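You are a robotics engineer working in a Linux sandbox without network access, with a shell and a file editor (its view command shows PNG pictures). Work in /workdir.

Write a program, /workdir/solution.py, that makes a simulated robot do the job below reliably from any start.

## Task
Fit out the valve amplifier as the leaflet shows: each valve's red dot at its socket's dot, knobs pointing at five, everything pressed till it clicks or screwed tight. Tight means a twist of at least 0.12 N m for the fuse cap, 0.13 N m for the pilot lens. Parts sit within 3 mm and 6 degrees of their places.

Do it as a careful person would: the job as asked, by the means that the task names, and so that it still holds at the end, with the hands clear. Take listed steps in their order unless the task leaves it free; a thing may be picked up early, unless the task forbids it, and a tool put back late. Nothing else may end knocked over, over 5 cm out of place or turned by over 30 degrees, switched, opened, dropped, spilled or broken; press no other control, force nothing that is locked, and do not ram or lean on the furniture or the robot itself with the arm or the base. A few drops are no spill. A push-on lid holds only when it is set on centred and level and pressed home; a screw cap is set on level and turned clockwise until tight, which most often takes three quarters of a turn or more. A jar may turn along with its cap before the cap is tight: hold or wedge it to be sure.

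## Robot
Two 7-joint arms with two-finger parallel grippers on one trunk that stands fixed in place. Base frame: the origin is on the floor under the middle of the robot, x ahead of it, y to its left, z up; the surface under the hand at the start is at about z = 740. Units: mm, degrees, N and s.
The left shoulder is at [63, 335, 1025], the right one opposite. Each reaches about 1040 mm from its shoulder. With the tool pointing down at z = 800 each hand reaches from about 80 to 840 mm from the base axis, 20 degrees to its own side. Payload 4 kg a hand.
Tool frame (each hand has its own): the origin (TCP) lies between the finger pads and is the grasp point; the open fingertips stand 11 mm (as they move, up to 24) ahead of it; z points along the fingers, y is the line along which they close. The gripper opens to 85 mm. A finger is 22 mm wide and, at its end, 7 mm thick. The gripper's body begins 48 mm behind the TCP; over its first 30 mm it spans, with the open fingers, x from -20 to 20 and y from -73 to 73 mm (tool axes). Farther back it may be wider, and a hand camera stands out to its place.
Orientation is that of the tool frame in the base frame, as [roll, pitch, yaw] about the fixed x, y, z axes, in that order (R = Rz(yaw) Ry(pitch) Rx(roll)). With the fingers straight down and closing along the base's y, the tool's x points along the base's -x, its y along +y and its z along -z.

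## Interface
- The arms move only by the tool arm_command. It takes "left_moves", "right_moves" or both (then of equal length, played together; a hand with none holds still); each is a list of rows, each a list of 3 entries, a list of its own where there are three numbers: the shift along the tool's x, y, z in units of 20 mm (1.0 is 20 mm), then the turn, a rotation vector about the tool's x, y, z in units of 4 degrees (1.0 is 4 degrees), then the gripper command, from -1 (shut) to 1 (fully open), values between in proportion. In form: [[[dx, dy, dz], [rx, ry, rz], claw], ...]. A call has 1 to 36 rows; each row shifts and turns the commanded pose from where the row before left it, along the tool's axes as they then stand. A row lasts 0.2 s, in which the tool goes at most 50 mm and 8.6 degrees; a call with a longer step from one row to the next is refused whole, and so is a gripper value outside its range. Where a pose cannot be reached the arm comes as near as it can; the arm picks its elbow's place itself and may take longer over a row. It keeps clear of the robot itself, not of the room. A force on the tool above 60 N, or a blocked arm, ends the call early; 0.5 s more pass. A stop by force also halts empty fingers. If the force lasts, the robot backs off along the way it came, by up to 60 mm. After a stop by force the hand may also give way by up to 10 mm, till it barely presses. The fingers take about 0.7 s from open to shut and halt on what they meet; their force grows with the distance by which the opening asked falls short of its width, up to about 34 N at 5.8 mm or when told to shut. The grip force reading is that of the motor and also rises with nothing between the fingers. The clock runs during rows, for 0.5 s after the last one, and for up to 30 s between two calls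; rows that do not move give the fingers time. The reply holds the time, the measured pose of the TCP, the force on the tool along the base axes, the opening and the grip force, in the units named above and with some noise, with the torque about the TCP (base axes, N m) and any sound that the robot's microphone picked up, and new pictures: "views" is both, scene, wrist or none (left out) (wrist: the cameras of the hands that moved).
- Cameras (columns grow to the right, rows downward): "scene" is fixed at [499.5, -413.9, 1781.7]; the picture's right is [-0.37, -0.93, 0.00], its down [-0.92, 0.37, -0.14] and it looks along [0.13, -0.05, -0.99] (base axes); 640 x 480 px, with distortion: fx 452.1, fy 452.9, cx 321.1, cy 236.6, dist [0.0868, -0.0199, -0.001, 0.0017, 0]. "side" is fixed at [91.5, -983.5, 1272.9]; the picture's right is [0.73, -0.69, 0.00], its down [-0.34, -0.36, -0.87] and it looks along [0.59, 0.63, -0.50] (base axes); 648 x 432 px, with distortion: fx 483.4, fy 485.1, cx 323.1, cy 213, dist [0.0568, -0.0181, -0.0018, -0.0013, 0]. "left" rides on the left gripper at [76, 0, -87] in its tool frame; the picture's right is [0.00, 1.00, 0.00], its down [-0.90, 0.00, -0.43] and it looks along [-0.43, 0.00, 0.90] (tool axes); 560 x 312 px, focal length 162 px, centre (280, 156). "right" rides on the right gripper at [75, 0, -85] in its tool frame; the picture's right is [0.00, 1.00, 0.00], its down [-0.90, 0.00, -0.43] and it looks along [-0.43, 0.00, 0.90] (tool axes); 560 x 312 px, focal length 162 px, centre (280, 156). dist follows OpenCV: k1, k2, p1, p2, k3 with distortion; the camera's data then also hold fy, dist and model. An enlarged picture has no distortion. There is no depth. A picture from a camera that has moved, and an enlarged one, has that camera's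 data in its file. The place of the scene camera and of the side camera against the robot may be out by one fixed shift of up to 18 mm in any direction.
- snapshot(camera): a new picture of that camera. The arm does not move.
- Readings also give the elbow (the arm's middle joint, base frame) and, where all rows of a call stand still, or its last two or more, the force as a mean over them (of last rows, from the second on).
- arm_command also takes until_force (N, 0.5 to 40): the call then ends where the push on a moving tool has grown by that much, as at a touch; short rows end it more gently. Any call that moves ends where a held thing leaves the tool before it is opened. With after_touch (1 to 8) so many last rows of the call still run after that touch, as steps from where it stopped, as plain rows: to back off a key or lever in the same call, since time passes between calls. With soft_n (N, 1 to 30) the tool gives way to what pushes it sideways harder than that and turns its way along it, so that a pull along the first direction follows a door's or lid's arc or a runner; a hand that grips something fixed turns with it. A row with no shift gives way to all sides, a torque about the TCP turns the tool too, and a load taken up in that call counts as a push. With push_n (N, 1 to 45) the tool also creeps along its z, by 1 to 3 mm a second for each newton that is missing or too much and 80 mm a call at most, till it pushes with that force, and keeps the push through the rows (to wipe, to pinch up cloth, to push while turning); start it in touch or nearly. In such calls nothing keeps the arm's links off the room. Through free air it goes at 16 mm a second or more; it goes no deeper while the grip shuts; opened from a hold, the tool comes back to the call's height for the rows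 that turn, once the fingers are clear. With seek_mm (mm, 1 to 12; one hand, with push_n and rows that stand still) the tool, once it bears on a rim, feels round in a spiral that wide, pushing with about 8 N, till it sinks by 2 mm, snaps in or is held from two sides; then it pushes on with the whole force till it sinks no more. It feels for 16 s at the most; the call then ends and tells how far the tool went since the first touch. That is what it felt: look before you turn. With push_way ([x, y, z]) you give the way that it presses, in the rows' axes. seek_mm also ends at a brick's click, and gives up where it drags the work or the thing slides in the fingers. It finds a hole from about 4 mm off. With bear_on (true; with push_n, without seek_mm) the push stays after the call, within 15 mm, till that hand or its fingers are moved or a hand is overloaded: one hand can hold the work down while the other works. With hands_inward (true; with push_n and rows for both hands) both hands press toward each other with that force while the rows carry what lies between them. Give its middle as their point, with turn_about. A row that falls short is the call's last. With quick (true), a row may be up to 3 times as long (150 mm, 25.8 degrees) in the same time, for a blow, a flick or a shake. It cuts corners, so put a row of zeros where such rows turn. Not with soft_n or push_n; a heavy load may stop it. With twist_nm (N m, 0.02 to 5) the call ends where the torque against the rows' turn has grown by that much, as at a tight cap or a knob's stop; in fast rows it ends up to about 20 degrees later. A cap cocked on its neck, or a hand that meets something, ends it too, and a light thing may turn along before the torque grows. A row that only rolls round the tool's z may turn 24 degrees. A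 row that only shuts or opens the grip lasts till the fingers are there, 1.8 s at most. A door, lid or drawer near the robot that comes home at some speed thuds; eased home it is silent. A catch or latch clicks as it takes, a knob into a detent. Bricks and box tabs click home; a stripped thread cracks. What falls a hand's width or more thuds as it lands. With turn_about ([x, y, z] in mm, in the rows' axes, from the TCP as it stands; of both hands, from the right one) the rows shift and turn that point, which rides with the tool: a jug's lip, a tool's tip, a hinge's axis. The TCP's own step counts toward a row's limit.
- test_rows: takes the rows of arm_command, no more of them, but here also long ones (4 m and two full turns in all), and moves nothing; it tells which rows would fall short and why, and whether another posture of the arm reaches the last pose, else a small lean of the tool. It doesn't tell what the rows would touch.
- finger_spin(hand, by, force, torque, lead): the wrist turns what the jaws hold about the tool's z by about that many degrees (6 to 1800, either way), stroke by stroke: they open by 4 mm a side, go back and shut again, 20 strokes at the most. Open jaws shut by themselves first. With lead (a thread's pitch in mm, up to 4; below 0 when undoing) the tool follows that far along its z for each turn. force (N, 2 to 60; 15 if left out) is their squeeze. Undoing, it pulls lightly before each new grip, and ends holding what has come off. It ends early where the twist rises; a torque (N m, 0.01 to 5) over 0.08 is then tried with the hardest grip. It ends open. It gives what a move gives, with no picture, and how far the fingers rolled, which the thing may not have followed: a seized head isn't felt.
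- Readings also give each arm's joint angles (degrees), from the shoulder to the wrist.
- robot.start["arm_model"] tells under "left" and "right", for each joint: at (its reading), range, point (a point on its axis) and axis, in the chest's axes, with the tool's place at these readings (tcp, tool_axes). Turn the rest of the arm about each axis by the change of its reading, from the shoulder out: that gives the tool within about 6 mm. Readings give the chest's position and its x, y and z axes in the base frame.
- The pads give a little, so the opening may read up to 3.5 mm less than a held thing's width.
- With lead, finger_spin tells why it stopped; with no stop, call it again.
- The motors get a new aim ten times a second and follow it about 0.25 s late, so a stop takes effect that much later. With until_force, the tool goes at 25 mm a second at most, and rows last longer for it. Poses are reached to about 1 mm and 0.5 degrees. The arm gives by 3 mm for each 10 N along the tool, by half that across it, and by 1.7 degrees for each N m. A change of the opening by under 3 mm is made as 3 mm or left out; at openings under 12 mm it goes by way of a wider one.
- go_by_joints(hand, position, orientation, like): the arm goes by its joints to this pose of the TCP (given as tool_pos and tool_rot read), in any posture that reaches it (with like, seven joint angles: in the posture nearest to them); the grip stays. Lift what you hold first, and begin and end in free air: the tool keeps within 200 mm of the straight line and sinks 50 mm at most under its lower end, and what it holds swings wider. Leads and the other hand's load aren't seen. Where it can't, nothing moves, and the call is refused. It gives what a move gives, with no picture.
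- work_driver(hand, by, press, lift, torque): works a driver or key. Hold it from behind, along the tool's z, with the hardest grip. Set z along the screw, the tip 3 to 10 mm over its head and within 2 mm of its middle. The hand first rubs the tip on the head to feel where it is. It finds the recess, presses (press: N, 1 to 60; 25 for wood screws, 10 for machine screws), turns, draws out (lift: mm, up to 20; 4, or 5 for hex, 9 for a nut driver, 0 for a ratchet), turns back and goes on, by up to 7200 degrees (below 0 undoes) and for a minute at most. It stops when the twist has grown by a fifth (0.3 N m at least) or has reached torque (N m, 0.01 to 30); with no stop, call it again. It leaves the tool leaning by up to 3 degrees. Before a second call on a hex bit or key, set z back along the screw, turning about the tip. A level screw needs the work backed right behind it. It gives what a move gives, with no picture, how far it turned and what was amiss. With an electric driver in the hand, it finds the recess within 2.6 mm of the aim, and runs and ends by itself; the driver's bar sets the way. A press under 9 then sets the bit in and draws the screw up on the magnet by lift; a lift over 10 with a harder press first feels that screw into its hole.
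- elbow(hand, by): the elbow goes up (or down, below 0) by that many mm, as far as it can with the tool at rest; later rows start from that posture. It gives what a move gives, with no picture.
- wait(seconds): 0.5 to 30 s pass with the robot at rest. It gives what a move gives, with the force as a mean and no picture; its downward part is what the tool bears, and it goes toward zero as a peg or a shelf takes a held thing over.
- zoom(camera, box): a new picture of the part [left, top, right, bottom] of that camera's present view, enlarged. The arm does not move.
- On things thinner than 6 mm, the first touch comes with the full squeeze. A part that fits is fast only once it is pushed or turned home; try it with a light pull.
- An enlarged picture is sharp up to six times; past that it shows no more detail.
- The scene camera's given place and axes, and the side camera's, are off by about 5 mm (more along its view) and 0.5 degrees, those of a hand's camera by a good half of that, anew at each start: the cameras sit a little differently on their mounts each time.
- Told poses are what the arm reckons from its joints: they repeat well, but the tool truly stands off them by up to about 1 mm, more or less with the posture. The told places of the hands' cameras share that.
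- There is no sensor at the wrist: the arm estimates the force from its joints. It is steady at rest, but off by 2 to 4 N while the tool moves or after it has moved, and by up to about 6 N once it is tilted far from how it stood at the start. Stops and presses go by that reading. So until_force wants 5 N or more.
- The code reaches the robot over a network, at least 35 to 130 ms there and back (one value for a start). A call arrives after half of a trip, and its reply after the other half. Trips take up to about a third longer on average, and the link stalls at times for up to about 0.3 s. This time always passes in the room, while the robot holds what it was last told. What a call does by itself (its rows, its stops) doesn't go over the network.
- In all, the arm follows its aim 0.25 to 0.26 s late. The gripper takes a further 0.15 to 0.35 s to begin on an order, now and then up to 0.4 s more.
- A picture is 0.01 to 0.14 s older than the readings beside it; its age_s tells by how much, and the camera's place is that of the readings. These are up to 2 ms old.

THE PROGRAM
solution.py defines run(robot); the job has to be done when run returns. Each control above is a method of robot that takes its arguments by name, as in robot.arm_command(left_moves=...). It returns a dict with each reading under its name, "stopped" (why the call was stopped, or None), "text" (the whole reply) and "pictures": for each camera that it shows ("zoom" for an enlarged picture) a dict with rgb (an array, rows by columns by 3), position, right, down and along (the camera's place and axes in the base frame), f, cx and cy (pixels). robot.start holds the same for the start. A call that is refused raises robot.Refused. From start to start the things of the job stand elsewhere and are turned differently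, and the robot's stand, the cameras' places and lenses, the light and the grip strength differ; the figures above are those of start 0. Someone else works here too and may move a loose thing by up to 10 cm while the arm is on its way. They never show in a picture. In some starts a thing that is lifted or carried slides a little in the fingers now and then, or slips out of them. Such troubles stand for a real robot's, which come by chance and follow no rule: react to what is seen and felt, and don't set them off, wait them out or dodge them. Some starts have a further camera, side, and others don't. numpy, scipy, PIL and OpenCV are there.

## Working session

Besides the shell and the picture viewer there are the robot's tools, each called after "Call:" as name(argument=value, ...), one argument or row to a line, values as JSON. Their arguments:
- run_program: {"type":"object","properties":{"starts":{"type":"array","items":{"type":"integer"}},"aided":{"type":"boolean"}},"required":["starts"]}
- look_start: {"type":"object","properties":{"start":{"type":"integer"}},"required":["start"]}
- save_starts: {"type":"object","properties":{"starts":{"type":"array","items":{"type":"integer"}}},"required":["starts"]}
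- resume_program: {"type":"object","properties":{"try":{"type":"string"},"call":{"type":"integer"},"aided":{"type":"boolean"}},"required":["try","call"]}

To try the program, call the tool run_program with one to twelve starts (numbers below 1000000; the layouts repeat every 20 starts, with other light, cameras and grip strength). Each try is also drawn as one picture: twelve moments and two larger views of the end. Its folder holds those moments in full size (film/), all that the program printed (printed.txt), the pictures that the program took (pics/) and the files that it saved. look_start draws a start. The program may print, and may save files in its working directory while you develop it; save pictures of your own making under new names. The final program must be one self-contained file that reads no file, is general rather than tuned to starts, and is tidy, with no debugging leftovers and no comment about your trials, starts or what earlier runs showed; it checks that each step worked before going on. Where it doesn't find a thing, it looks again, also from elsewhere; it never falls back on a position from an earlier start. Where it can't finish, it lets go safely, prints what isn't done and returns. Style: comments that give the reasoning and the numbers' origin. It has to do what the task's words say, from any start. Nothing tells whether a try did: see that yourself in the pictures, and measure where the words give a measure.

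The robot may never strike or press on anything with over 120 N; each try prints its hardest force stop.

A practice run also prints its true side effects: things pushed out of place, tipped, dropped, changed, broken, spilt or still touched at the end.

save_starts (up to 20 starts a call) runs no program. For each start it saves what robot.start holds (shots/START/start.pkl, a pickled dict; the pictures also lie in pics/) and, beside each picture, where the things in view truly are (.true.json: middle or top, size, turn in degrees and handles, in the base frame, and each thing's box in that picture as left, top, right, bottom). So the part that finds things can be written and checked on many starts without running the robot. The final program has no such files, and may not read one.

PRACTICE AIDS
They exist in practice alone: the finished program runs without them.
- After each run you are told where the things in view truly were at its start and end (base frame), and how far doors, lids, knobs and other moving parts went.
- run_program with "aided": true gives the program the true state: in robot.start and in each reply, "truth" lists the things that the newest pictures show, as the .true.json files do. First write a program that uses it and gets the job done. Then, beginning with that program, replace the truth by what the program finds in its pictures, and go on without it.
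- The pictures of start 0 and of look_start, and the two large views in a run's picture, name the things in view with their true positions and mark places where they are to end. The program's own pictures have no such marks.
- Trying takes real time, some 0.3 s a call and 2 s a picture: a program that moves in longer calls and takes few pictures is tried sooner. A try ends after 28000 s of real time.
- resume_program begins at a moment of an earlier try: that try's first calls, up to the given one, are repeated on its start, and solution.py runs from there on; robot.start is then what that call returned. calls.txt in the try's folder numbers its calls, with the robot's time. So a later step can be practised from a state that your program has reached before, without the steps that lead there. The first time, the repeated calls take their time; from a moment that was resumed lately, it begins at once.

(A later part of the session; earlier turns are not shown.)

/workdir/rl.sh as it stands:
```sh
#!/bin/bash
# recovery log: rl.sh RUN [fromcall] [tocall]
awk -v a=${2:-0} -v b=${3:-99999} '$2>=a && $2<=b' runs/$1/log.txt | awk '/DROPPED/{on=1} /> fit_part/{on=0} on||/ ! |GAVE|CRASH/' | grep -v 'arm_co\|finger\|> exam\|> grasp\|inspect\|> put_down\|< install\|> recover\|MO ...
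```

```bash
cd /workdir; head -12 runs/066_start280/elbow.txt; grep 'untwist\|go_by\|nudge\| ! ' runs/066_start280/log.txt | cut -c1-220; G=elbow W=200 ./rl.sh 065_start276 | tail -32; ls runs/065_start276/pics | wc -l
```

```text
870 arm_command 677.3 -390.7 902.1 0.1 14.6 0.2 345.0 -255.0 1325.1 16.1 43.8 41.8 80.1 141.1 -55.0 -146.4
871 arm_command 509.3 -480.1 1124.6 72.7 4.7 -13.9 158.1 -327.1 1434.0 5.6 12.9 36.8 81.2 164.3 -76.1 -75.0
872 go_by_joints 509.3 -480.2 1124.1 -19.9 9.8 -0.1 158.1 -374.0 1432.0 -21.0 14.8 -3.6 75.7 1.4 79.8 -2.4
873 arm_command 592.6 -686.9 813.8 -119.0 -28.0 0.3 329.1 -595.9 1209.0 -43.9 63.9 7.2 49.1 -33.7 79.0 -61.2
874 arm_command 592.7 -686.2 793.1 -119.0 -28.0 0.3 332.2 -599.0 1200.1 -43.9 65.3 7.1 50.0 -34.0 77.0 -60.2
876 arm_command 592.7 -686.5 769.5 -119.0 -28.0 0.3 336.0 -603.0 1186.9 -44.0 67.2 6.9 50.2 -34.3 75.0 -59.1
877 arm_command 592.7 -686.5 769.5 -119.0 -28.1 -0.2 337.0 -604.0 1183.9 -43.9 67.6 7.0 49.3 -34.1 75.9 -59.7
878 arm_command 492.0 -587.8 824.1 -143.0 42.0 0.1 439.0 -294.2 1205.1 6.4 64.1 42.2 69.0 -1.7 78.4 -119.0
879 elbow 491.0 -588.8 823.5 -143.1 41.9 0.0 417.0 -383.9 1241.1 -7.7 58.9 10.7 68.3 23.1 81.6 -136.9
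880 arm_command 462.3 -559.7 815.8 -149.8 61.8 -0.1 460.0 -348.9 1154.0 -1.9 71.9 15.8 57.4 23.4 100.2 -142.3
881 arm_command 462.1 -560.2 794.5 -150.1 62.0 -0.0 465.1 -350.1 1136.0 -2.1 74.4 15.9 56.2 22.7 99.5 -143.2
882 arm_command 461.9 -560.2 768.4 -150.1 61.8 0.0 470.0 -351.1 1116.9 -2.1 77.0 16.0 55.1 21.9 98.1 -144.0
 585 870 > untwist
 589 872       go_by_ {'hand': 'right', 'position': [510.0, -480.1, 1124.7], 'orientation': [180.0, -9.99999999999999, -20.000000000000004]} [ 509.3 -480.2 1124.1] F [-1.8  2.2  1. ] w 39.2 []
 753 966 > nudge knob [ 569.2 -535.1  750.8] yaw141.7 s0.93 (3.53, knob [ 569.2 -515.1  750.8] yaw141.7 s0.00, [ 561.2 -562.5  768.6], A[90.  0.  0.], [ 0. 24.  0.], False)
852 STOCK missing {}
852 > nudge pilot bulb [638. -646.8 744.4] L-81 s1.11 (4.30, pilot bulb [638. -676.8 744.4] L-90, [627. -621.7 768.6], A[0. 12. 0.], [0. -34. 0.], False)
867 < examine pilot bulb [638. -647.3 745.9] L-82 s1.01
867 ! nudge the pilot bulb is no longer where it was
867 > look_again (pilot bulb [638. -646.8 744.4] L-81 s1.11)
883 < examine pilot bulb [637.7 -645.8 745.9] L-83 s0.97
883 STOCK missing {}
883 > nudge pilot bulb [637.7 -645.8 745.9] L-83 s0.97 (6.10, pilot bulb [622.9 -526.7 745.9] L-83, [627.8 -671.7 770.8], A[-172.9 -12. -0.], [-15.3 123.1 0.], False)
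893 > look_again (pilot bulb [622.9 -526.7 745.9] L-83)
910 < examine pilot bulb [638.5 -644.2 745.9] L-82 s0.91
910 STOCK missing {}
910 > nudge pilot bulb [638.5 -644.2 745.9] L-82 s0.91 (7.30, pilot bulb [622.2 -525.3 745.9] L-82, [625.3 -678.6 771.8], A[-82.2 -12. 24.], [-16.8 122.9 0.], False)
919 > look_again (pilot bulb [622.2 -525.3 745.9] L-82)
935 < examine pilot bulb [647.2 -636.4 796.5] L9 s0.41
935 STOCK missing {}
935 > restage pilot bulb [647.2 -636.4 796.5] L9 s0.41 ([-23.4 0. 12.5], A[-90. 0. 90.], 25.00, 45.00)
952 ! grasp the pilot bulb is no longer where it was
952 ! restage the pilot bulb is no longer where it was
952 > look_again (pilot bulb [647.2 -636.4 796.5] L9 s0.41)
966 < examine pilot bulb [649.1 -652.1 799.4] L-24 s0.32
966 STOCK missing {}
966 > restage pilot bulb [649.1 -652.1 799.4] L-24 s0.32 ([-22.1 0. 13.8], A[0. 90. 0.], 10.60, 30.60)
982 ! grasp the pilot bulb is no longer where it was
982 ! restage the pilot bulb is no longer where it was
982 > look_again (pilot bulb [649.1 -652.1 799.4] L-24 s0.32)
998 < examine pilot bulb [647.6 -648. 796.1] L-1 s0.31
998 STOCK missing {}
998 > restage pilot bulb [647.6 -648. 796.1] L-1 s0.31 ([-25.7 0. 10.2], A[0. 105. 0.], 10.60, 30.60)
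1014 ! grasp the pilot bulb is no longer where it was
1014 ! restage the pilot bulb is no longer where it was
1014 ! fit_part the pilot bulb is no longer where it was
1014 GAVE UP pilot bulb the pilot bulb is no longer where it was
510
```

```bash
cd /workdir; cat src/40_bench.py
```

```text
# ---------------------------------------------------------------- what stands where

HOLDERS = {RACK: 1, STAND: 1, FUSE_BLOCK: 1}
KIT = {RECTIFIER: 1, POWER: 2, PREAMP: 3, CAN: 3, LENS: 1, KNOB: 3, CAP: 1, BULB: 1, FUSE: 1, RAIL: 2}
BIG_VALVES = [RECTIFIER, POWER]
SMALL_PARTS = [shape for shape in KIT if shape is not RAIL]  # these can be picked up however they have fallen
# Holes in the holders: x, y and the height at which a part's foot rests in them.
HOLES = {RACK: [(BIG_VALVES, x, y, 8) for x in (-60, 0, 60) for y in (-28, 28)]
         + [([PREAMP], x, y, 14) for x in (-60, 0, 60) for y in (-28, 28)],
         FUSE_BLOCK: [([FUSE], x, 0, 4) for x in (-30, 30)], STAND: []}
MAP_CORNER, MAP_SIZE = vec(150, -1100), np.array([850, 1300])  # the right arm's part of the bench
MAP_CELLS = grid(*[np.arange(0, n, 2) for n in MAP_SIZE]) + MAP_CORNER + 0.5
LEAST_SCORE = 0.55  # true matches score 0.7 to 1.6


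def upright(shape, foot, yaw=0.0):
    return Thing(shape, foot, turn(UP, yaw))


def resting(shape, under, axes):
    """In this attitude, with its middle over the point `under` and its lowest point level with that."""
    low = (shape.hull - UP * shape.length / 2) @ axes[2]
    return Thing(shape, under - UP * low.min() - axes[:, 2] * shape.length / 2, axes)


def lying(shape, under, azimuth):
    """On its side, with its top toward the azimuth."""
    return resting(shape, under, turn(UP, azimuth) @ turn([0, 1, 0], 90 + shape.droop))


def rests_of(shape):
    """The ways in which a part can come to rest, each with the yaws that make a difference. A knob's
    are the faces of its convex hull. The fuse and the cap have the same outline either way up."""
    sides = [(90 + shape.droop, 0)] if shape.turned else [(79, 180), *itertools.product([90], (62, -62, 117, -117)), (126, 78), (126, -78)]
    ways = [(0, 0), *[(180, 0)] * (shape not in (FUSE, CAP)), *sides]
    return [[turn(UP, yaw) @ turn([0, 1, 0], tilt) @ turn(UP, spin) for yaw in ([0] if shape.turned and tilt % 180 == 0 else range(0, 360, 12))]
            for tilt, spin in ways]


def covers(thing, points, border=0.0):
    """Which of the points lie over or under the thing."""
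    outline = cv2.convexHull(thing.at(thing.shape.hull)[:, :2].astype(np.float32))[:, 0]
    outward = unit((np.roll(outline, -1, 0) - outline) @ [[0, -1], [1, 0]])
    covered = np.linalg.norm(points[:, :2] - thing.middle[:2], axis=1) < thing.shape.size + border
    covered[covered] = (points[covered, :2] @ outward.T - np.sum(outward * outline, 1)).max(1) < border
    return covered


def overlap(one, other):
    """Whether two findings claim the same space. A part may stand in a holder or lie on it."""
    small, large = sorted((one, other), key=lambda t: t.shape.size)
    if {one.shape, other.shape} == {STAND, RAIL}:
        return False
    if large.shape in HOLDERS and small.shape not in HOLDERS:
        return small.foot[2] < large.foot[2] + 2 + small.shape.radius * (not small.standing) and covers(large, small.middle[None])[0]
    core = small.at(UP * np.linspace(0.25, 0.75, 3)[:, None] * small.shape.length)
    return covers(large, core, 0.6 * small.shape.radius * small.shape.turned).any()


def template(thing, count=40):
    """A few points of the thing as seen from above, and a ring of points just outside it."""
    skin, _ = thing.shape.seen_from(thing.local(thing.middle + 350 * UP))
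    total = np.cumsum(skin[:, 4])
    skin = skin[np.searchsorted(total, spread(count, 1) * total[-1])]
    hull, ways = thing.at(thing.shape.hull), level(np.arange(16) * 22.5)
    middle = thing.at(skin[:, :3]).mean(0)
    outside = middle + ways * (((hull - middle) @ ways.T).max(0) + 3)[:, None]
    return thing.at(skin[:, :3]), skin[:, 3], outside


def guesses(thing, yaws, spots, pictures, others, count):
    """Copies of the thing, which is given at the origin, on those spots and with those yaws at
    which its colours fit best."""
    inside, colours, outside = template(thing)
    core = np.argsort(np.linalg.norm(inside[:, :2], axis=1))[:12]
    main = np.bincount(colours[core].astype(int)).argmax()
    eyes = np.array([p.eye for p in pictures])
    slant = np.linalg.norm(spots[:, None, :2] - eyes[:, :2], axis=-1) / (eyes[:, 2] - spots[:, 2:])
    slant[~np.array([p.holds(spots + thing.middle, 12) for p in pictures]).T] = np.inf
    rows = [np.zeros((0, 5))]
    for i, picture in enumerate(pictures):
        mine = spots[(slant.argmin(1) == i) & np.isfinite(slant[:, i])]
        probe = np.r_[[[0, 0, 0]], level(np.arange(6) * 60.0) * min(thing.shape.radius / 2, 8)] + UP * inside[core, 2].mean()
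        for part in np.array_split(mine, len(mine) // 20000 + 1) if len(mine) else []:
            part = part[picture.likeness(part[:, None] + probe, np.full(7, main)).mean(1) > -0.3]
            part = part[picture.shows(part + probe[0], others)]
            for yaw in yaws if len(part) else []:
                turning = turn(UP, yaw).T
                score = (picture.likeness(part[:, None] + inside @ turning, colours).mean(1)
                         - 0.4 * picture.likeness(part[:, None] + outside @ turning, np.full(len(outside), main)).mean(1))
                rows.append(np.c_[part, 0 * score + yaw, score][score > 0.35])
    rows, found = np.concatenate(rows), []
    while len(rows) and len(found) < count:
        best = rows[rows[:, 4].argmax()]
        turning = turn(UP, best[3])
        found.append(Thing(thing.shape, best[:3] + turning @ thing.foot, turning @ thing.axes))
        apart = np.linalg.norm(rows[:, :2] - best[:2], axis=1) > max(0.8 * thing.shape.radius, 0.3 * thing.shape.length, 6)
        rows = rows[apart | (np.abs(wrap(rows[:, 3] - best[3])) > 50) & (not thing.standing or thing.shape in HOLDERS)]
    return found


def steepest_views(cells, pictures, limit):
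    """Each picture with the cells that it looks down on more steeply than the others do, and than the limit (a sine)."""
    slant = np.array([np.where(p.holds(cells), np.linalg.norm(unit(p.eye - cells)[:, :2], axis=1), 1) for p in pictures])
    best = np.where(slant.min(0) < limit, slant.argmin(0), -1)
    return [(p, np.flatnonzero(best == i)) for i, p in enumerate(pictures) if np.sum(best == i) > 100]


class Bench:
    """The chassis, the things that are known to be round it, and whatever else is in the way."""

    def __init__(self, chassis):
        self.chassis, self.level = chassis, chassis.foot[2] - PLATE
        self.ledge = Thing(LEDGE, chassis.foot, chassis.axes)
        self.loose, self.fitted, self.mistaken = [], [], []
        self.clutter = np.zeros(MAP_SIZE // 2, bool)
        self.common = self.marks = None  # the bench's colours and the edges on it, as first seen

    def things(self, *but):
        return [t for t in [self.chassis, self.ledge, *self.loose, *self.fitted] if t not in but]

    def parts(self, *shapes):
        return [t for t in self.loose if t.shape in shapes]

    def missing(self, shape):
        return {**HOLDERS, **KIT}[shape] - sum(t.shape is shape for t in self.loose + self.fitted)

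    def replace(self, old, new=None):
        self.loose = [t for t in self.loose if t is not old] + ([new] if new else [])

    def free_spots(self, step, leftmost):
        spots = self.chassis.at(np.insert(grid(np.arange(-470, 125, step), np.arange(-540, leftmost, step)), 2, -PLATE, 1))
        for thing in [self.chassis, *self.loose]:
            spots = spots[~covers(thing, spots)]
        return spots

    def refit(self, thing, pictures, step=2.0):
        """Fits the thing to the two pictures that look down on it most steeply."""
        pictures = [p for p in pictures if p.shows(np.array([thing.foot, thing.middle, thing.top])).all()]
        pictures.sort(key=lambda p: angle_between(p.eye - thing.middle, UP))
        return fit(thing, pictures[:2], self.things(thing, self.ledge), step=step, finest=0.25)

    def recognise(self, part, pictures):
        """The best reading of a part in close pictures. From afar the two big valves look alike, and
        what lies may have been taken end for end, or may be propped up on something."""
        shapes, others = BIG_VALVES if part.shape in BIG_VALVES else [part.shape], self.things(part, self.ledge)
        shapes = [s for s in shapes if s is part.shape or KIT[s] > sum(t.shape is s for t in self.fitted)]
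        if part.standing:
            readings = [fit(Thing(s, part.foot, part.axes), pictures, others) for s in shapes]
            # Only a view from the side shows a valve's height and its base.
            return max(readings, key=lambda t: Sight(t, pictures[-1], others).score(t) + 0.1 * (t.shape is part.shape))
        way, under = azimuth_of(part.axes[:, 2]), self.ground(part.middle[None])[0]
        trials = [lying(shape, under + level(way) * slide, way + flip + skew) for shape in shapes
                  for flip in (0, 180) for slide, skew in ((0, 0), (-8, 0), (8, 0), (0, -15), (0, 15))]
        flat = fit(max((fit(t, pictures[:1], others, finest=0.5) for t in trials), key=lambda t: t.score), pictures, others, step=1)
        propped = fit(flat, pictures, others, np.r_[freedoms_of(flat, True), [[0, 0, 0, *flat.axes[:, 1]]]])
        return propped if propped.score > flat.score + 0.15 and propped.middle[2] > flat.middle[2] + 2 else flat

    def ground(self, points):
        """The points, at the height of what a part would lie on there."""
        points = np.insert(points[:, :2], 2, self.level, 1)
        for thing in [*self.parts(*HOLDERS), self.chassis]:
            points[covers(thing, points, -2), 2] = thing.at(thing.shape.solids[0].corners)[:, 2].max()
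        return points

    def merit(self, reading, views, others):
        """Score and prominence, but less where little of the part is in sight, or where it would be sunk in something."""
        core = reading.middle + 0.6 * (reading.at(reading.shape.hull[::9]) - reading.middle) + 2 * UP
        sunk = core[:, 2].min() < self.level or any(t.contains(core) for t in [self.chassis, *self.fitted])
        hidden = np.mean([1 - Sight(reading, view, others).share for view in views])
        return reading.score + prominence(reading, views, others) - hidden - 2 * sunk

    def make_out(self, part, views):
        """The best reading of a part that may rest any way up, on anything, and only roughly there.
        The first view is from above and is seldom blocked, so it weighs most in the sifting."""
        shape, others, found = part.shape, self.things(part, self.ledge), []
        merit = functools.partial(self.merit, views=views, others=others)
        spots = self.ground(part.middle[:2] + grid(*[np.linspace(-1, 1, 17) * (14 + 0.4 * shape.size)] * 2))
        spots = spots[views[0].shows(spots + UP * min(shape.radius, 10), [self.chassis, *self.fitted])]
        for attitudes in rests_of(shape) if len(spots) else []:
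            trials = []
            for axes in attitudes:
                sights = [Sight(resting(shape, np.median(spots, 0), axes), view, []) for view in views]
                feet, scores = spots + resting(shape, 0 * UP, axes).foot, np.zeros(len(spots))
                for sight in [s for s in sights[:1] + sights if s.share]:
                    scores += sight.scores(feet, axes[None], min(2, shape.radius / 3))
                trials.append((np.max(scores), Thing(shape, feet[np.argmax(scores)], axes)))
            for _, trial in sorted(trials, key=lambda t: -t[0])[:2 + 4 * shape.turned]:
                found.append(fit(trial, views, others, freedoms_of(trial, True), min(4, shape.radius / 2), 1))
        if found:
            best = max(found, key=merit)
            flat = fit(resting(shape, self.ground(best.middle[None])[0], best.axes), views, others, step=1)
            free = fit(best, views, others, np.r_[np.eye(6)[:3], np.c_[np.zeros((3, 3)), best.axes.T][:3 - shape.turned]], finest=0.25)
            found = [(merit(flat), flat), (merit(free) - 0.25, free)]
        if part.standing or shape.turned and not part.inverted:
            plain = self.recognise(part, views)  # it may be in a holder's hole, too
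            found.append((merit(plain) + 0.1, plain))
        value, best = max(found, key=lambda f: f[0], default=(0, None))
        return best if value > 0.7 else None

    def candidates(self, shape, pictures, widely):
        # From 390 mm left of the chassis on lie the guitar's own knobs, which look like parts from afar.
        spots = self.free_spots(5 if shape in HOLDERS else 2.5, 540 if widely else 480 if shape in BIG_VALVES else 390)
        holes = [holder.at(vec(*place)) + vec(*off, 0) for holder in self.parts(*HOLDERS)
                 for shapes, *place in HOLES[holder.shape] if shape in shapes for off in grid(*[(-4, -2, 0, 2, 4)] * 2)]
        trials = [(upright(shape, 0 * UP), [0], np.array(holes), 1)] if holes else []
        if shape in HOLDERS:
            trials.append((upright(shape, 0 * UP), range(0, 180, 10), spots, 2))
        elif shape is not FUSE:
            trials.append((upright(shape, 0 * UP), [0] if shape.turned else range(0, 360, 20), spots, 1))
        if shape.turned and (widely or shape not in (CAP, BULB, FUSE)):
            trials.append((lying(shape, 0 * UP, 0), range(0, 360, 15), spots, 2))
        return [guess for thing, yaws, where, times in trials
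                for guess in guesses(thing, yaws, where, pictures, self.things(self.ledge), times * (self.missing(shape) + 5))]

    def search(self, pictures, widely=False):
        """Adds the best matches for the missing things. Large and plain ones go first, since a small
        part also matches a patch of a large one; the two big valves compete with each other."""
        for shapes in ([RACK], [STAND], [FUSE_BLOCK], [LENS], [KNOB], [CAN], BIG_VALVES, [PREAMP], [CAP], [BULB], [FUSE]):
            found = [self.refit(t, pictures, 4.0 if shape in HOLDERS else 2.0) for shape in shapes if self.missing(shape) > 0
                     for t in self.candidates(shape, pictures, widely)
                     if not any(m.shape is shape and m.standing == t.standing and overlap(t, m) for m in self.mistaken)]
            for thing in sorted(found, key=lambda t: -t.score):
                if thing.score < LEAST_SCORE or self.missing(thing.shape) < 1 or any(overlap(thing, t) for t in self.loose):
                    continue
                if thing.shape.dot and thing.standing and not with_dot(thing, pictures):
                    continue
                # The ledge is of nearly the same wood as the holders.
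                if thing.shape in HOLDERS and covers(self.ledge, thing.at(thing.shape.hull), -18).any():
                    continue
                if thing.shape is STAND and self.missing(RAIL) > widely and not any(r.score > 0 for r in self.rails_in(thing, pictures)):
                    continue
                self.loose.append(thing)
            for stand in self.parts(STAND) if shapes == [STAND] else []:
                self.loose += self.rails_in(stand, pictures)[:self.missing(RAIL)]

    def rails_in(self, stand, pictures):
        """The rails in the stand that are not known yet, the best match first and those out of sight last."""
        rails = [self.refit(upright(RAIL, stand.at(vec(x, 0, 4)), stand.yaw + 90), pictures, 4.0) for x in (-24, 24)]
        rails = [r for r in rails if not -1 < r.score < LEAST_SCORE and not any(overlap(r, t) for t in self.parts(RAIL))]
        return sorted(rails, key=lambda r: -r.score)

    def gone(self, pictures, *but):
        """The known things that these pictures show plainly not to be where they were."""
        found = []
        for thing in self.parts(*HOLDERS, *KIT):
            sights = [Sight(thing, p, self.things(thing, self.ledge)) for p in pictures
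                      if thing not in but and p.holds(thing.middle) and angle_between(p.eye - thing.middle, UP) < 45]
            plain = [s.picture for s in sights if s.share > 0.7]
            if plain:
                now = self.refit(thing, plain, 1.0)
                if -1 < now.score < LEAST_SCORE - 0.2 or np.linalg.norm(now.middle - thing.middle) > 4:
                    found.append(thing)
        return found

    def edges_in(self, pictures, border):
        """The cells of the bench, the plate and the holders that show an edge, but for those within
        `border` cells of a known thing or a holder's hole."""
        cells, (edges, bare) = self.ground(MAP_CELLS) + 3 * UP, np.zeros((2, len(MAP_CELLS)), bool)
        for picture, mine in steepest_views(cells, pictures, 0.75):
            picture.prepare()
            jumps = np.linalg.norm(cv2.morphologyEx(picture.tone, cv2.MORPH_GRADIENT, np.ones((3, 3))) * [1, 2, 2], axis=-1)
            jumps = jumps[tuple(np.int32(picture.pixels(cells[mine]) + 0.5).T[::-1])]
            edges[mine] = jumps > 0.12 + 2 * np.median(jumps)  # the median is the picture's grain
            bare[mine] = picture.shows(cells[mine], self.things())
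        for holder in self.parts(RACK, FUSE_BLOCK):
            for shapes, *place in HOLES[holder.shape]:
                bare &= np.linalg.norm(MAP_CELLS - holder.at(vec(*place))[:2], axis=1) > 0.75 * shapes[0].radius
        return edges.reshape(MAP_SIZE // 2) & ndimage.minimum_filter(bare.reshape(MAP_SIZE // 2), 2 * border + 1)

    def novelties(self, shape, pictures, near):
        """Guesses at a part that has fallen: the patches of new edges, those first that are of its
        size and near the point."""
        edges = self.edges_in(pictures, 2) & ~self.marks
        labels, count = ndimage.label(ndimage.binary_dilation(edges, iterations=2))
        areas = ndimage.sum(edges, labels, np.arange(count) + 1)
        middles = 2 * np.reshape(ndimage.center_of_mass(edges, labels, np.arange(count) + 1), (-1, 2)) + MAP_CORNER
        costs = np.abs(np.log(areas / shape.size ** 1.5)) + np.linalg.norm(middles - near[:2], axis=1) / 150
        return [upright(shape, self.ground(middles[i:i + 1])[0]) for i in np.argsort(costs) if areas[i] > 8]

    def map_clutter(self, pictures):
        """The bench and the mats are the common colours; any other patch is something standing there."""
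        cells, views = np.insert(MAP_CELLS, 2, self.level + 12, 1), []
        for picture, mine in steepest_views(cells, pictures, 0.55):
            mine = mine[:len(mine) // 100 * 100]
            colour = picture.tones(cells[mine].reshape(-1, 100, 3)).reshape(-1, 3)[:, 1:]
            views.append((picture, mine, tuple(np.clip(colour * 50 + 50, 0, 99).astype(int).T)))
        if self.common is None:
            counts = np.zeros((100, 100))
            for picture, mine, (a, b) in views:
                np.add.at(counts, (a[::7], b[::7]), picture.shows(cells[mine[::7]], self.things()))
            self.common = ndimage.binary_dilation(counts > 0.002 * counts.sum(), iterations=2)
            self.marks = ndimage.binary_dilation(self.edges_in(pictures, 0), iterations=2)
        odd = self.clutter.ravel().copy()
        for picture, mine, bins in views:
            odd[mine] = ~self.common[bins]
            mine = mine[odd[mine]]
            odd[mine] = picture.shows(cells[mine], self.things())
        for thing in self.loose:
            odd[odd] = ~covers(thing, cells[odd], 4)
        self.clutter = ndimage.binary_opening(odd.reshape(self.clutter.shape), np.ones((3, 3)))
```

```bash
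cd /workdir; cat src/30_pictures.py; awk 'length>130{c++} length>140{d++} length>120{e++} END{print e,c,d}' src/*.py; which black ruff pyflakes pylint flake8 autopep8 yapf; python3 -m pyflakes --version
```

```text
# ---------------------------------------------------------------- pictures


class Camera:
    """What is learnt about the hand camera at the start: how it truly sits on its mount (a shift,
    and a turn in hundredths of a radian, along its own axes) and what it shows for neutral grey."""

    def __init__(self):
        self.error = np.zeros(6)
        self.neutral = vec(150, 150, 150)


class Picture:
    def __init__(self, data, camera, hand=None):
        self.rgb, self.f = data["rgb"], data["f"]
        self.centre = vec(data["cx"], data["cy"]) - 0.5  # array indices count from a pixel's middle
        self.told_eye = np.array(data["position"], float)
        self.told_axes = Rotation.from_matrix(np.c_[data["right"], data["down"], data["along"]]).as_matrix()
        self.camera, self.hand, self.layers = camera, hand, None
        self.correct(camera.error)
        self.grain = np.clip((self.eye[2] - 760) / max(-self.axes[2, 2], 0.5) / self.f, 0.1, 2)  # mm to a pixel

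    def correct(self, error):
        self.eye = self.told_eye + self.told_axes @ error[:3]
        self.axes = self.told_axes @ Rotation.from_rotvec(error[3:] / 100).as_matrix()

    def pixels(self, points):
        q = (points - self.eye) @ self.axes
        return (self.f * q[..., :2] / np.maximum(q[..., 2:], 1) + self.centre).astype(np.float32)

    def on_level(self, pixels, z):
        ways = np.c_[(pixels - self.centre) / self.f, np.ones(len(pixels))] @ self.axes.T
        return self.eye + ways * (z - self.eye[2]) / ways[:, 2:]

    def holds(self, points, border=2):
        pixels = self.pixels(points)
        return np.all((pixels > border) & (pixels < vec(*self.rgb.shape[1::-1]) - 1 - border), -1)

    def shows(self, points, others=()):
        shown = self.holds(points)
        for thing in [*others, self.hand] if self.hand else others:
            shown[shown] = ~thing.hides(points[shown], self.eye)
        return shown

    def prepare(self):
        """Lightness and two colour ratios as logarithms, which shade and exposure hardly change;
        from them, how well each pixel fits each of COLOURS, from -1 to 1."""
        if self.layers is not None:
            return
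        rgb = cv2.GaussianBlur(self.rgb.astype(np.float32), (0, 0), 0.7)
        s = np.log((rgb + 3) / self.camera.neutral).astype(np.float32)
        unclipped = 1 - ramp(rgb.min(2), 205, 235)
        light, a, b = s.mean(2), (s[..., 0] - s[..., 1]) * unclipped, (s[..., 2] - s[..., 1]) * unclipped
        grey, pale = 1 - ramp(np.hypot(a, b), 0.06, 0.125), 1 - ramp(np.hypot(a, b), 0.16, 0.32)
        self.tone = np.dstack([light, a, b])
        red = ramp(a + 1.5 * np.minimum(b, 0), 0.22, 0.42)  # a valve's dot speaks neither for it nor against
        self.layers = 2 * np.concatenate([
            grey + red / 2,
            grey * ramp(light, -1.35, -1.05) * (1 - ramp(light, -0.1, 0.3)) + red / 2,
            grey * ramp(light, -0.6, -0.25) + red / 2,
            pale * ramp(light, -0.8, -0.5),
            (1 - ramp(np.hypot(a - 0.03, b + 0.03), 0.09, 0.15)) * (1 - ramp(light, -0.75, -0.45)),
            pale * ramp(light, -0.35, -0.05),
            red,
            ramp(-a, 0.2, 0.5),
            ramp(a, 0.3, 0.4) * (1 - ramp(a + 1.5 * b, 0.3, 0.5)) * ramp(b, -0.6, -0.45),
            ramp(-a - b, 0.055, 0.1) * (1 - ramp(a, 0.28, 0.36)) * ramp(a, 0.07, 0.12),
            ramp(-b, 0.04, 0.14),
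            ramp(light - cv2.GaussianBlur(light, (0, 0), 2.5 / self.grain), 0.02, 0.15)]).astype(np.float32) - 1

    def likeness(self, points, colours):
        self.prepare()
        pixels = self.pixels(points).reshape(-1, points.shape[-2], 2)
        pixels[..., 1] = np.clip(pixels[..., 1], 0, len(self.rgb) - 1) + colours * len(self.rgb)
        return cv2.remap(self.layers, pixels, None, cv2.INTER_LINEAR).reshape(points.shape[:-1])

    def tones(self, points):
        self.prepare()
        pixels = self.pixels(points).reshape(-1, points.shape[-2], 2)
        return cv2.remap(self.tone, pixels, None, cv2.INTER_LINEAR, borderMode=cv2.BORDER_REPLICATE).reshape(points.shape)


class Sight:
    """What one picture should show of a thing, and how well it does."""

    def __init__(self, thing, picture, others):
        self.picture = picture
        skin, edges = thing.shape.seen_from(thing.local(picture.eye))
        self.skin = skin[picture.shows(thing.at(skin[:, :3]), others)]
        self.edges = edges[picture.shows(thing.at(edges[:, :3]), others)]
        self.share = self.skin[:, 4].sum() / (skin[:, 4].sum() + 1e-9) if len(self.edges) else 0.0
        self.pixel = np.linalg.norm(thing.middle - picture.eye) / picture.f

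    def scores(self, feet, axes, blur):
        """For each trial pose: the colours' fit (-1 to 1) plus the contrast across the edges (0 to 1)."""
        def placed(local):
            return feet[:, None] + local @ axes.transpose(0, 2, 1)

        colours = self.picture.likeness(placed(self.skin[:, :3]), self.skin[:, 3])
        reach = self.edges[:, 3:6] * max(self.pixel, blur)
        jump = self.picture.tones(placed(self.edges[:, :3] + reach)) - self.picture.tones(placed(self.edges[:, :3] - reach))
        contrast = np.tanh(np.linalg.norm(jump * np.float32([1.5, 4, 4]), axis=-1))
        return np.average(colours, 1, self.skin[:, 4]) + np.average(contrast, 1, self.edges[:, 6])

    def score(self, thing):
        return self.scores(thing.foot[None], thing.axes[None], 0)[0] if self.share else -1.0


def freedoms_of(thing, height=False):
    """The ways in which a thing at rest can be off: rows of a shift and a turn."""
    rows = [0, 1] + [2] * height
    if not thing.standing or not thing.shape.turned:
        rows.append(5)
    return np.eye(6)[rows]


def fit(thing, pictures, others=(), freedoms=None, step=2.0, finest=0.12):
    """The thing, moved to where it matches the pictures best: a pattern search with shrinking
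    steps. A turn counts by how far it moves the thing's ends."""
    freedoms = freedoms_of(thing) if freedoms is None else freedoms
    pattern = grid(*[(0, -1, 1)] * len(freedoms)) @ freedoms
    sights = None
    for _ in range(40):
        if sights is None:
            sights = [s for s in (Sight(thing, p, others) for p in pictures) if s.share > 0.15]
        if not sights:
            thing = thing.moved(0)
            thing.score = -1.0
            break
        turnings = Rotation.from_rotvec(pattern[:, 3:] * step / thing.shape.size).as_matrix()
        feet = thing.middle + pattern[:, :3] * step + turnings @ (thing.foot - thing.middle)
        axes = turnings @ thing.axes
        scores = np.average([s.scores(feet, axes, 0.6 * step) for s in sights], 0, [s.share for s in sights])
        best = int(np.argmax(scores))
        thing = Thing(thing.shape, feet[best], axes[best])
        thing.score = scores[best]
        if best == 0:
            if step <= finest * 1.1:
                break
            step /= 2
            sights = None if 0.4 < step <= 0.8 else sights
    return thing


def prominence(thing, pictures, others):
    """How much better the thing matches where it is than a little to either side. Unlike the score
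    itself, that stays low on a patch that merely has its colour."""
    sights = [s for s in (Sight(thing, p, others) for p in pictures) if s.share > 0.15]
    feet = thing.foot + np.r_[[0 * UP], 6 * level(np.arange(0, 360, 45))]
    scores = np.mean([s.scores(feet, thing.axes[None], 0) for s in sights], 0) if sights else np.zeros(2)
    return scores[0] - scores[1:].mean()


def with_dot(part, pictures, others=()):
    """The standing valve, turned so that its x axis points to its red dots: one on the dome at two
    thirds of the glass' radius, one on its side. None if neither shows."""
    shape, around = part.shape, level(np.arange(360.0))
    glass = np.linalg.norm(shape.solids[-1].corners[0, :2])
    dots = [(0.66 * glass, shape.length - 0.13 * glass, 0.42, 0.91), (*shape.dot, 1.0, 0.0)]
    found = np.zeros(3)
    for picture in pictures:
        for radius, height, outward, upward in dots:
            middles = part.at(around * radius + UP * height)
            slant = np.sum((around * outward + UP * upward) @ part.axes.T * unit(picture.eye - middles), 1)
            strips = middles[:, None] + np.linspace(-3, 3, 7)[:, None] * ((UP * outward - around * upward) @ part.axes.T)[:, None]
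            red = (picture.likeness(strips, np.full(7, COLOURS.index("red"))).mean(1) + 1) / 2 * picture.shows(middles, others)
            peak = np.argmax(red * (slant > 0.3))
            if slant[peak] > 0.3 and red[peak] > 0.5 and red[peak] - red[[peak - 70, peak - 290]].max() > 0.35:
                near = around @ around[peak] > np.cos(5.5 / radius)  # a dot is 7 mm wide
                found += unit(red[near] @ around[near]) * (slant[peak] * radius) ** 2
    if not found.any():
        return None
    return part.moved(0, turn(part.axes[:, 2], azimuth_of(found)))


def centred(valve, picture):
    """The standing valve, shifted and leant across the line of sight till its two long sides lie
    on edges that mirror each other. A dot's bearing is only as good as that: 0.2 mm make a degree."""
    shape, eye, step = valve.shape, valve.local(picture.eye), 0.125
    toward, dome = unit(eye * [1, 1, 0]), shape.solids[-1].corners[0]
    across, heights = np.cross(UP, toward), np.arange(15, dome[2])
    radii = np.where(heights < 31, shape.dot[0], dome[0])[:, None]
    near = radii / np.linalg.norm(eye[:2])
    edges = []
    for side in (-1, 1):
        outline = radii * (toward * near + side * across * np.sqrt(1 - near ** 2)) + np.outer(heights, UP)
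        tones = ndimage.uniform_filter1d(picture.tones(valve.at(outline[:, None] + np.outer(np.arange(-48, 49) * step, across))), 5, 0)
        edge = np.tanh(np.linalg.norm(ndimage.gaussian_filter1d(tones, 1.5, 1, order=1) * [70, 140, 140], axis=-1))
        edges.append(edge - ndimage.uniform_filter1d(edge, 20, 1))
    shifts, outward = np.arange(-30, 31)[:, None], np.arange(-14, 9)
    mirrored = np.sum(edges[0][:, 48 + shifts - outward] * edges[1][:, 48 + shifts + outward], -1)
    trials = grid(np.arange(-16, 17), np.arange(-24, 25))
    lines = np.clip(np.rint(trials[:, :1] + trials[:, 1:] * heights / shape.length).astype(int) + 30, 0, 60)
    shift, lean = trials[mirrored[np.arange(len(heights)), lines].sum(1).argmax()] * step
    return Thing(shape, valve.at(across * shift), valve.axes @ turn(toward, -np.degrees(lean / shape.length)))


def top_likeness(part, picture):
    """How much the end of a can or the cap that faces the camera speaks for the top being the closed
    one. The can's lid mirrors the bench round a small dark hole, and its open end is dark all over;
    the cap's hollow is three times as dark as its rim."""
    top = part.local(picture.eye)[2] > part.shape.length / 2
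    ring = level(np.arange(0, 360.0, 15))
    middle, rim = (np.median(picture.tones(part.at(UP * part.shape.length * top + ring * radius))[:, 0]) for radius in (2, 8.5 + (part.shape is CAN)))
    return (2 * rim - middle if part.shape is CAN else middle - rim + 0.45) * (1 if top else -1)
89 36 13which: no black in (/usr/local/sbin:/usr/local/bin:/usr/sbin:/usr/bin:/sbin:/bin)
which: no ruff in (/usr/local/sbin:/usr/local/bin:/usr/sbin:/usr/bin:/sbin:/bin)
which: no pyflakes in (/usr/local/sbin:/usr/local/bin:/usr/sbin:/usr/bin:/sbin:/bin)
which: no pylint in (/usr/local/sbin:/usr/local/bin:/usr/sbin:/usr/bin:/sbin:/bin)
which: no flake8 in (/usr/local/sbin:/usr/local/bin:/usr/sbin:/usr/bin:/sbin:/bin)
which: no autopep8 in (/usr/local/sbin:/usr/local/bin:/usr/sbin:/usr/bin:/sbin:/bin)
which: no yapf in (/usr/local/sbin:/usr/local/bin:/usr/sbin:/usr/bin:/sbin:/bin)
python3.13: No module named pyflakes
```

```bash
cd /workdir; awk 'length>120{print FILENAME":"FNR": "$0}' src/*.py | sed 's/^src\///'
```

```text
20_shapes.py:4: SHINY = ("grey", "smoky", "bright", "pale", "black", "brown")  # seen at a slant, these only mirror or let through what is around them
20_shapes.py:39:                 edges += [] if cap else [[*(low[i] + t * up), *up / len(rise), face, band * n + (i - 1) % n] for t in rise]
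25_parts.py:14: RECTIFIER = valve("rectifier valve", [drum(0, 12, 9.5), drum(12, 31, 16.5, "brown")], 14.5, 86, (41.5, 70.5), 3.5, (16.5, 22))
25_parts.py:20: FUSE = Shape("fuse", drum(0, 6, 3.1, "bright", None, "pale"), drum(6, 26, 3, clear=True), drum(26, 32, 3.1, "bright", "pale"))
25_parts.py:24:              prism([(-13.6, -5), (-2.5, -5.75), (17.5, -1.2), (17.5, 1.2), (-2.5, 5.75), (-13.6, 5)], (13, 21), "red", "red", 2),
25_parts.py:33:     ring = level(np.arange(20) * 18.0) @ turn([0, 1, 0], np.degrees(np.arctan2(end[0] - start[0], end[1] - start[1]))).T * 4
25_parts.py:53:                 drum(0, 8, 11, at=FUSE_HOLDER), drum(0, 8.5, 11, at=PILOT_HOLDER), *[drum(0, 15, 5, at=p) for p in SHAFTS])
25_parts.py:55: LEDGE = Shape("ledge", block((128, 250), (-700, 700), (-PLATE, 30), step=200), block((145, 250), (-230, 220), (30, 200), step=200))
30_pictures.py:80:         return cv2.remap(self.tone, pixels, None, cv2.INTER_LINEAR, borderMode=cv2.BORDER_REPLICATE).reshape(points.shape)
30_pictures.py:101:         jump = self.picture.tones(placed(self.edges[:, :3] + reach)) - self.picture.tones(placed(self.edges[:, :3] - reach))
30_pictures.py:165:             strips = middles[:, None] + np.linspace(-3, 3, 7)[:, None] * ((UP * outward - around * upward) @ part.axes.T)[:, None]
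30_pictures.py:166:             red = (picture.likeness(strips, np.full(7, COLOURS.index("red"))).mean(1) + 1) / 2 * picture.shows(middles, others)
30_pictures.py:187:         tones = ndimage.uniform_filter1d(picture.tones(valve.at(outline[:, None] + np.outer(np.arange(-48, 49) * step, across))), 5, 0)
30_pictures.py:204:     middle, rim = (np.median(picture.tones(part.at(UP * part.shape.length * top + ring * radius))[:, 0]) for radius in (2, 8.5 + (part.shape is CAN)))
40_bench.py:34:     sides = [(90 + shape.droop, 0)] if shape.turned else [(79, 180), *itertools.product([90], (62, -62, 117, -117)), (126, 78), (126, -78)]
40_bench.py:36:     return [[turn(UP, yaw) @ turn([0, 1, 0], tilt) @ turn(UP, spin) for yaw in ([0] if shape.turned and tilt % 180 == 0 else range(0, 360, 12))]
40_bench.py:55:         return small.foot[2] < large.foot[2] + 2 + small.shape.radius * (not small.standing) and covers(large, small.middle[None])[0]
40_bench.py:83:         probe = np.r_[[[0, 0, 0]], level(np.arange(6) * 60.0) * min(thing.shape.radius / 2, 8)] + UP * inside[core, 2].mean()
40_bench.py:90:                          - 0.4 * picture.likeness(part[:, None] + outside @ turning, np.full(len(outside), main)).mean(1))
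40_bench.py:97:         apart = np.linalg.norm(rows[:, :2] - best[:2], axis=1) > max(0.8 * thing.shape.radius, 0.3 * thing.shape.length, 6)
40_bench.py:103:     """Each picture with the cells that it looks down on more steeply than the others do, and than the limit (a sine)."""
40_bench.py:104:     slant = np.array([np.where(p.holds(cells), np.linalg.norm(unit(p.eye - cells)[:, :2], axis=1), 1) for p in pictures])
40_bench.py:132:         spots = self.chassis.at(np.insert(grid(np.arange(-470, 125, step), np.arange(-540, leftmost, step)), 2, -PLATE, 1))
40_bench.py:155:         flat = fit(max((fit(t, pictures[:1], others, finest=0.5) for t in trials), key=lambda t: t.score), pictures, others, step=1)
40_bench.py:167:         """Score and prominence, but less where little of the part is in sight, or where it would be sunk in something."""
40_bench.py:193:             free = fit(best, views, others, np.r_[np.eye(6)[:3], np.c_[np.zeros((3, 3)), best.axes.T][:3 - shape.turned]], finest=0.25)
40_bench.py:214:                 for guess in guesses(thing, yaws, where, pictures, self.things(self.ledge), times * (self.missing(shape) + 5))]
40_bench.py:219:         for shapes in ([RACK], [STAND], [FUSE_BLOCK], [LENS], [KNOB], [CAN], BIG_VALVES, [PREAMP], [CAP], [BULB], [FUSE]):
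40_bench.py:220:             found = [self.refit(t, pictures, 4.0 if shape in HOLDERS else 2.0) for shape in shapes if self.missing(shape) > 0
40_bench.py:224:                 if thing.score < LEAST_SCORE or self.missing(thing.shape) < 1 or any(overlap(thing, t) for t in self.loose):
40_bench.py:231:                 if thing.shape is STAND and self.missing(RAIL) > widely and not any(r.score > 0 for r in self.rails_in(thing, pictures)):
40_bench.py:240:         rails = [r for r in rails if not -1 < r.score < LEAST_SCORE and not any(overlap(r, t) for t in self.parts(RAIL))]
40_bench.py:262:             jumps = np.linalg.norm(cv2.morphologyEx(picture.tone, cv2.MORPH_GRADIENT, np.ones((3, 3))) * [1, 2, 2], axis=-1)
45_relief.py:29:         self.grown = {m: cv2.dilate(heights, cv2.getStructuringElement(cv2.MORPH_ELLIPSE, (2 * m + 1,) * 2)) for m in self.MARGINS}
45_relief.py:41:             gaps += list((z - cv2.remap(self.grown[margin], y, x, cv2.INTER_NEAREST, borderMode=cv2.BORDER_REPLICATE)).min(1))
50_arm.py:21: BODY = Shape("hand", block((-20, 20), (-66, 66), (-95, -48)), drum(-360, -78, 47), block((40, 100), (-26, 26), (-115, -72)))
50_arm.py:70:         return spare, angle(side, hinge, -forearm), angle(forearm, fingers_way, hinge), angle(hinge, -axes[..., 1], -fingers_way)
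50_arm.py:77:         return (spare > 5 * slack) & (np.abs(q5) < 125 - 15 * slack) & bent & (q6 < 116 - 4 * slack) & (np.abs(q7) < 170 - 15 * slack)
50_arm.py:80:         return np.linalg.norm(self.position - position) < 4 and Rotation.from_matrix(self.axes @ axes.T).magnitude() < 0.04
50_arm.py:142:         self.follow([(p, self.axes @ turn(UP, share * self.joints[6])) for p, share in ((above, 0.07), (position, 0.5))])
50_arm.py:170:         return Picture(reply["pictures"]["zoom"], self.camera, Thing(fingers(round(self.width)), self.position, self.axes))
55_holds.py:43:         room[tilted] = np.minimum(room[tilted], relief.room(points, positions[tilted] + 25 * way_in(axes[tilted]), axes[tilted]))
55_holds.py:82:     return Holds(how.width, attitude(headings[:, None], pitch), np.outer(shape.length - depth + past, UP), past, np.abs(pitch) / 12 + (max(how.depths) - depth) / 10)
55_holds.py:89:     lowest = hold.position @ down + (points @ (hold.axes.T @ down) - 0.06 * np.minimum(points[:, 2], 0)).max()  # it may be 3 degrees off
55_holds.py:104:     spins, pitches = (range(0, 360, 20), (126, 135, 145, 160, 180)) if down is None else (down + vec(0, 15, -15, 30, -30), (45, 54, 62, 70, 80, 90, 105, 120, 135))
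55_holds.py:105:     spin, flip, pitch, share, past = grid(spins, (0, 180), pitches, (0.3, 0.42, 0.55, 0.68, 0.8), (8, 5, 2.5, 0.5, -2, -4.5, -7, -9.5)[:8 if length < 35 else 4]).T
55_holds.py:108:     sine, cosine, lean = np.sin(np.radians(pitch)) + 1e-9, np.abs(np.cos(np.radians(pitch))) + 1e-9, np.where(pitch < 90, 1, -1)
55_holds.py:111:     beyond = np.where(pitch < 90, length - heights, heights) * cosine + shape.radius * sine + past - fingertip(width)  # toward the palm
55_holds.py:114:     costs = np.abs(pitch - 65) / 20 + 6 * np.abs(share - 0.55) + np.minimum(np.exp(1 - past / 2.5), 2.5) + 1 / np.maximum(deep, 0.4)
55_holds.py:129:     return Holds(shape.length, np.stack([np.cross(closing, way), closing, way], -1), points, past, 7 + np.abs(lean) / 20 + np.abs(off) / 3 + 3 / past)
55_holds.py:139:     return Holds(HANDLING[RAIL].width, axes, UP * 136 + 0 * axes[..., 2], np.full(axes.shape[:2], 15.0), pitch[:, None] / 20 + np.abs(roll) / 4)
55_holds.py:149:     return Holds(np.ptp(hull @ level(outward + 90)), part.axes.T @ axes, part.local(points), past, 8 + pitch / 12 + 3 / past + lift / 10)
60_looking.py:15:             found.append(vec(*ndimage.center_of_mass(weight * ndimage.binary_dilation(inside, iterations=2))[::-1]) + (x - 3, y - 3))
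60_looking.py:84:         self.shifted, self.dead_ends = set(), []  # the shapes that have been pushed; parts that lay where they could not be taken
60_looking.py:91:             self.reliefs = {**dict(list(self.reliefs.items())[-3:]), key: Relief(self.bench.level, key[:-1], self.bench.clutter)}
60_looking.py:101:         for (first, last, veer), swing, power in itertools.product(pulls, (short, short - np.sign(short) * 360), (1, 3, 1 / 3)):
60_looking.py:103:             inner = [pose + np.r_[pull * level(azimuth_of(self.arm.shoulder - pose[:3]) + veer), 0, 0, 0] for pose, pull in ((begin, first), (finish, last))]
60_looking.py:106:                 t = np.linspace(0, 1, int(np.ceil(max(np.linalg.norm((b - a)[:3]) / 30, np.abs(b - a)[3:].sum() / 7))) + 1)[1:, None]
60_looking.py:160:         choices = grid(range(len(offsets)), (1, 1.2, 1.5), (0, 40, -40, 90, -90, 160), range(-180, 180, 30), (-10, 5, 15, 25, 35, 45))
60_looking.py:168:         cost = np.abs(choices[:, :3]) @ [1, 3, 0.03] + np.abs(wrap(choices[:, 3] - heading)) / (150 - 120 * bool(heading)) + np.abs(choices[:, 4] - pitch) / (40 - 30 * (pitch != 15))
60_looking.py:186:         return self.overviews([vec(x + shift, y + shift, z) for x, ys in ((430, 1), (600, -1), (770, 1)) for y in (-830, -600, -370, -140)[::ys]])
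60_looking.py:322:         unknown = {shape: bench.missing(shape) - sum(t.shape is shape and t not in bench.loose for t in lost) for shape in {**HOLDERS, **KIT}}
60_looking.py:325:             pictures = self.overviews([bench.ground(t.middle[None])[0] for t in lost]) + (self.sweep(shift) if shift is not None else [])
60_looking.py:337:         """Finds the chassis and the kit. A part that isn't found would be in the way unseen, so it is looked for at once."""
70_moving.py:83:         return Thing(self.held.shape, self.arm.position + self.arm.axes @ self.held.foot, self.arm.axes @ self.held.axes)
70_moving.py:86:         """The fingers first open only a little: a tall part that the release sets rocking comes to rest between them."""
70_moving.py:99:             ways.append((np.eye(3), np.abs(wrap(yaws - 180 * bool(shape.dot))) / 40 * bool(taken.standing and (shape.dot or not shape.turned))))
70_moving.py:103:         across = np.abs(np.abs(wrap(azimuth_of(attitudes[:, :, 2].T) + 30)) - 105) / 30 * (np.abs(attitudes[:, 2, 2]) < 0.7)
70_moving.py:124:             best = min(best, (found[i] + costs[i], Thing(shape, spot + feet[i], attitudes[i]), openings[i]), key=lambda b: b[0])
70_moving.py:146:         return min((holds.best(*holds.rate(part, self.arm, relief)) for holds in holds_for(part, self.arm.shoulder)), key=lambda b: b[0])
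70_moving.py:159:             ways = [along, along + 180] + [wall.yaw + a for wall in [bench.chassis, *bench.parts(*HOLDERS)] for a in range(0, 360, 90)
70_moving.py:160:                                            if covers(wall, part.middle[None], 40)[0] and 3 < abs(wrap(2 * (wall.yaw + a - along))) / 2 < 30]
70_moving.py:161:             moves = [(along + side, 16, True) for side in (90, -90)] + list(itertools.product(ways, (30, 55, 85, 120), [False]))
70_moving.py:174:                 cost, start, axes, travel = self.best_stroke(part, way, length, rolled, without if rolled else whole, firm)
70_moving.py:183:         heading, skew, pitch, roll, aside = grid(range(0, 360, 90), skews, (0, 12, -12, 24, -24), (0, 12, -12, 24, -24), asides).T
70_moving.py:188:             costs[np.abs(axes[:, :, 2] @ forward) > 0.05] = np.inf  # their underside, or an edge of it, has to run level
70_moving.py:194:             starts = min(part.foot, part.top, key=lambda end: end @ forward) - axes[:, :, 2] * fingertip(0) + np.outer(aside, level(way + 90))
80_fitting.py:6:          (BULB, PILOT_HOLDER), (FUSE, FUSE_HOLDER), (LENS, PILOT_HOLDER), (CAP, FUSE_HOLDER), *[(KNOB, p) for p in SHAFTS],
80_fitting.py:44:         seat_costs = np.minimum(*[holds.rate(home.moved(0, turn(UP, a)), self.arm, self.relief())[0][:, :1] for a in (0, 180)])
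80_fitting.py:65:         self.arm.go(self.arm.aim[0] + 1.3 * (foot - self.carried().foot) * [1, 1, 0], step=10)  # away from the ledge behind
80_fitting.py:73:             poses, things = [after, Thing(part.shape, part.foot + after.middle - part.middle, part.axes)], bench.things(part)
80_fitting.py:80:         taken = np.any([covers(t, around) for t in things if t.shape not in KIT] + [bench.chassis.local(around)[:, 0] > 0], 0)
80_fitting.py:97:                         moves.append((stroke.cost + self.prospect(part, holder, stroke.after), self.nudge, holder, stroke))
80_fitting.py:99:                 if other is not part and other.shape not in (RAIL, FUSE) and np.linalg.norm((other.middle - part.middle)[:2]) < 110:
80_fitting.py:101:                     moves.append((cost + min(self.easiest_hold(part, self.relief(part, other))[0], 60), self.restage, other, hold))
80_fitting.py:204:         views, others = [self.close_look(home)], [chassis] + [t for t in self.bench.fitted if not covers(home, t.foot[None])[0]]
80_fitting.py:212:         return Thing(shape, found.foot - lean * shape.length, Rotation.from_rotvec(np.cross(UP, lean)).as_matrix() @ found.axes)
80_fitting.py:223:             if home.shape.length < 35 and home.shape is not KNOB or turned < 3 and np.linalg.norm(found.top - home.top) < 3:
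80_fitting.py:257:         raise trouble or Trouble(f"no {home.shape.name} could be {'fitted' if self.bench.parts(home.shape) else 'found'}")
```

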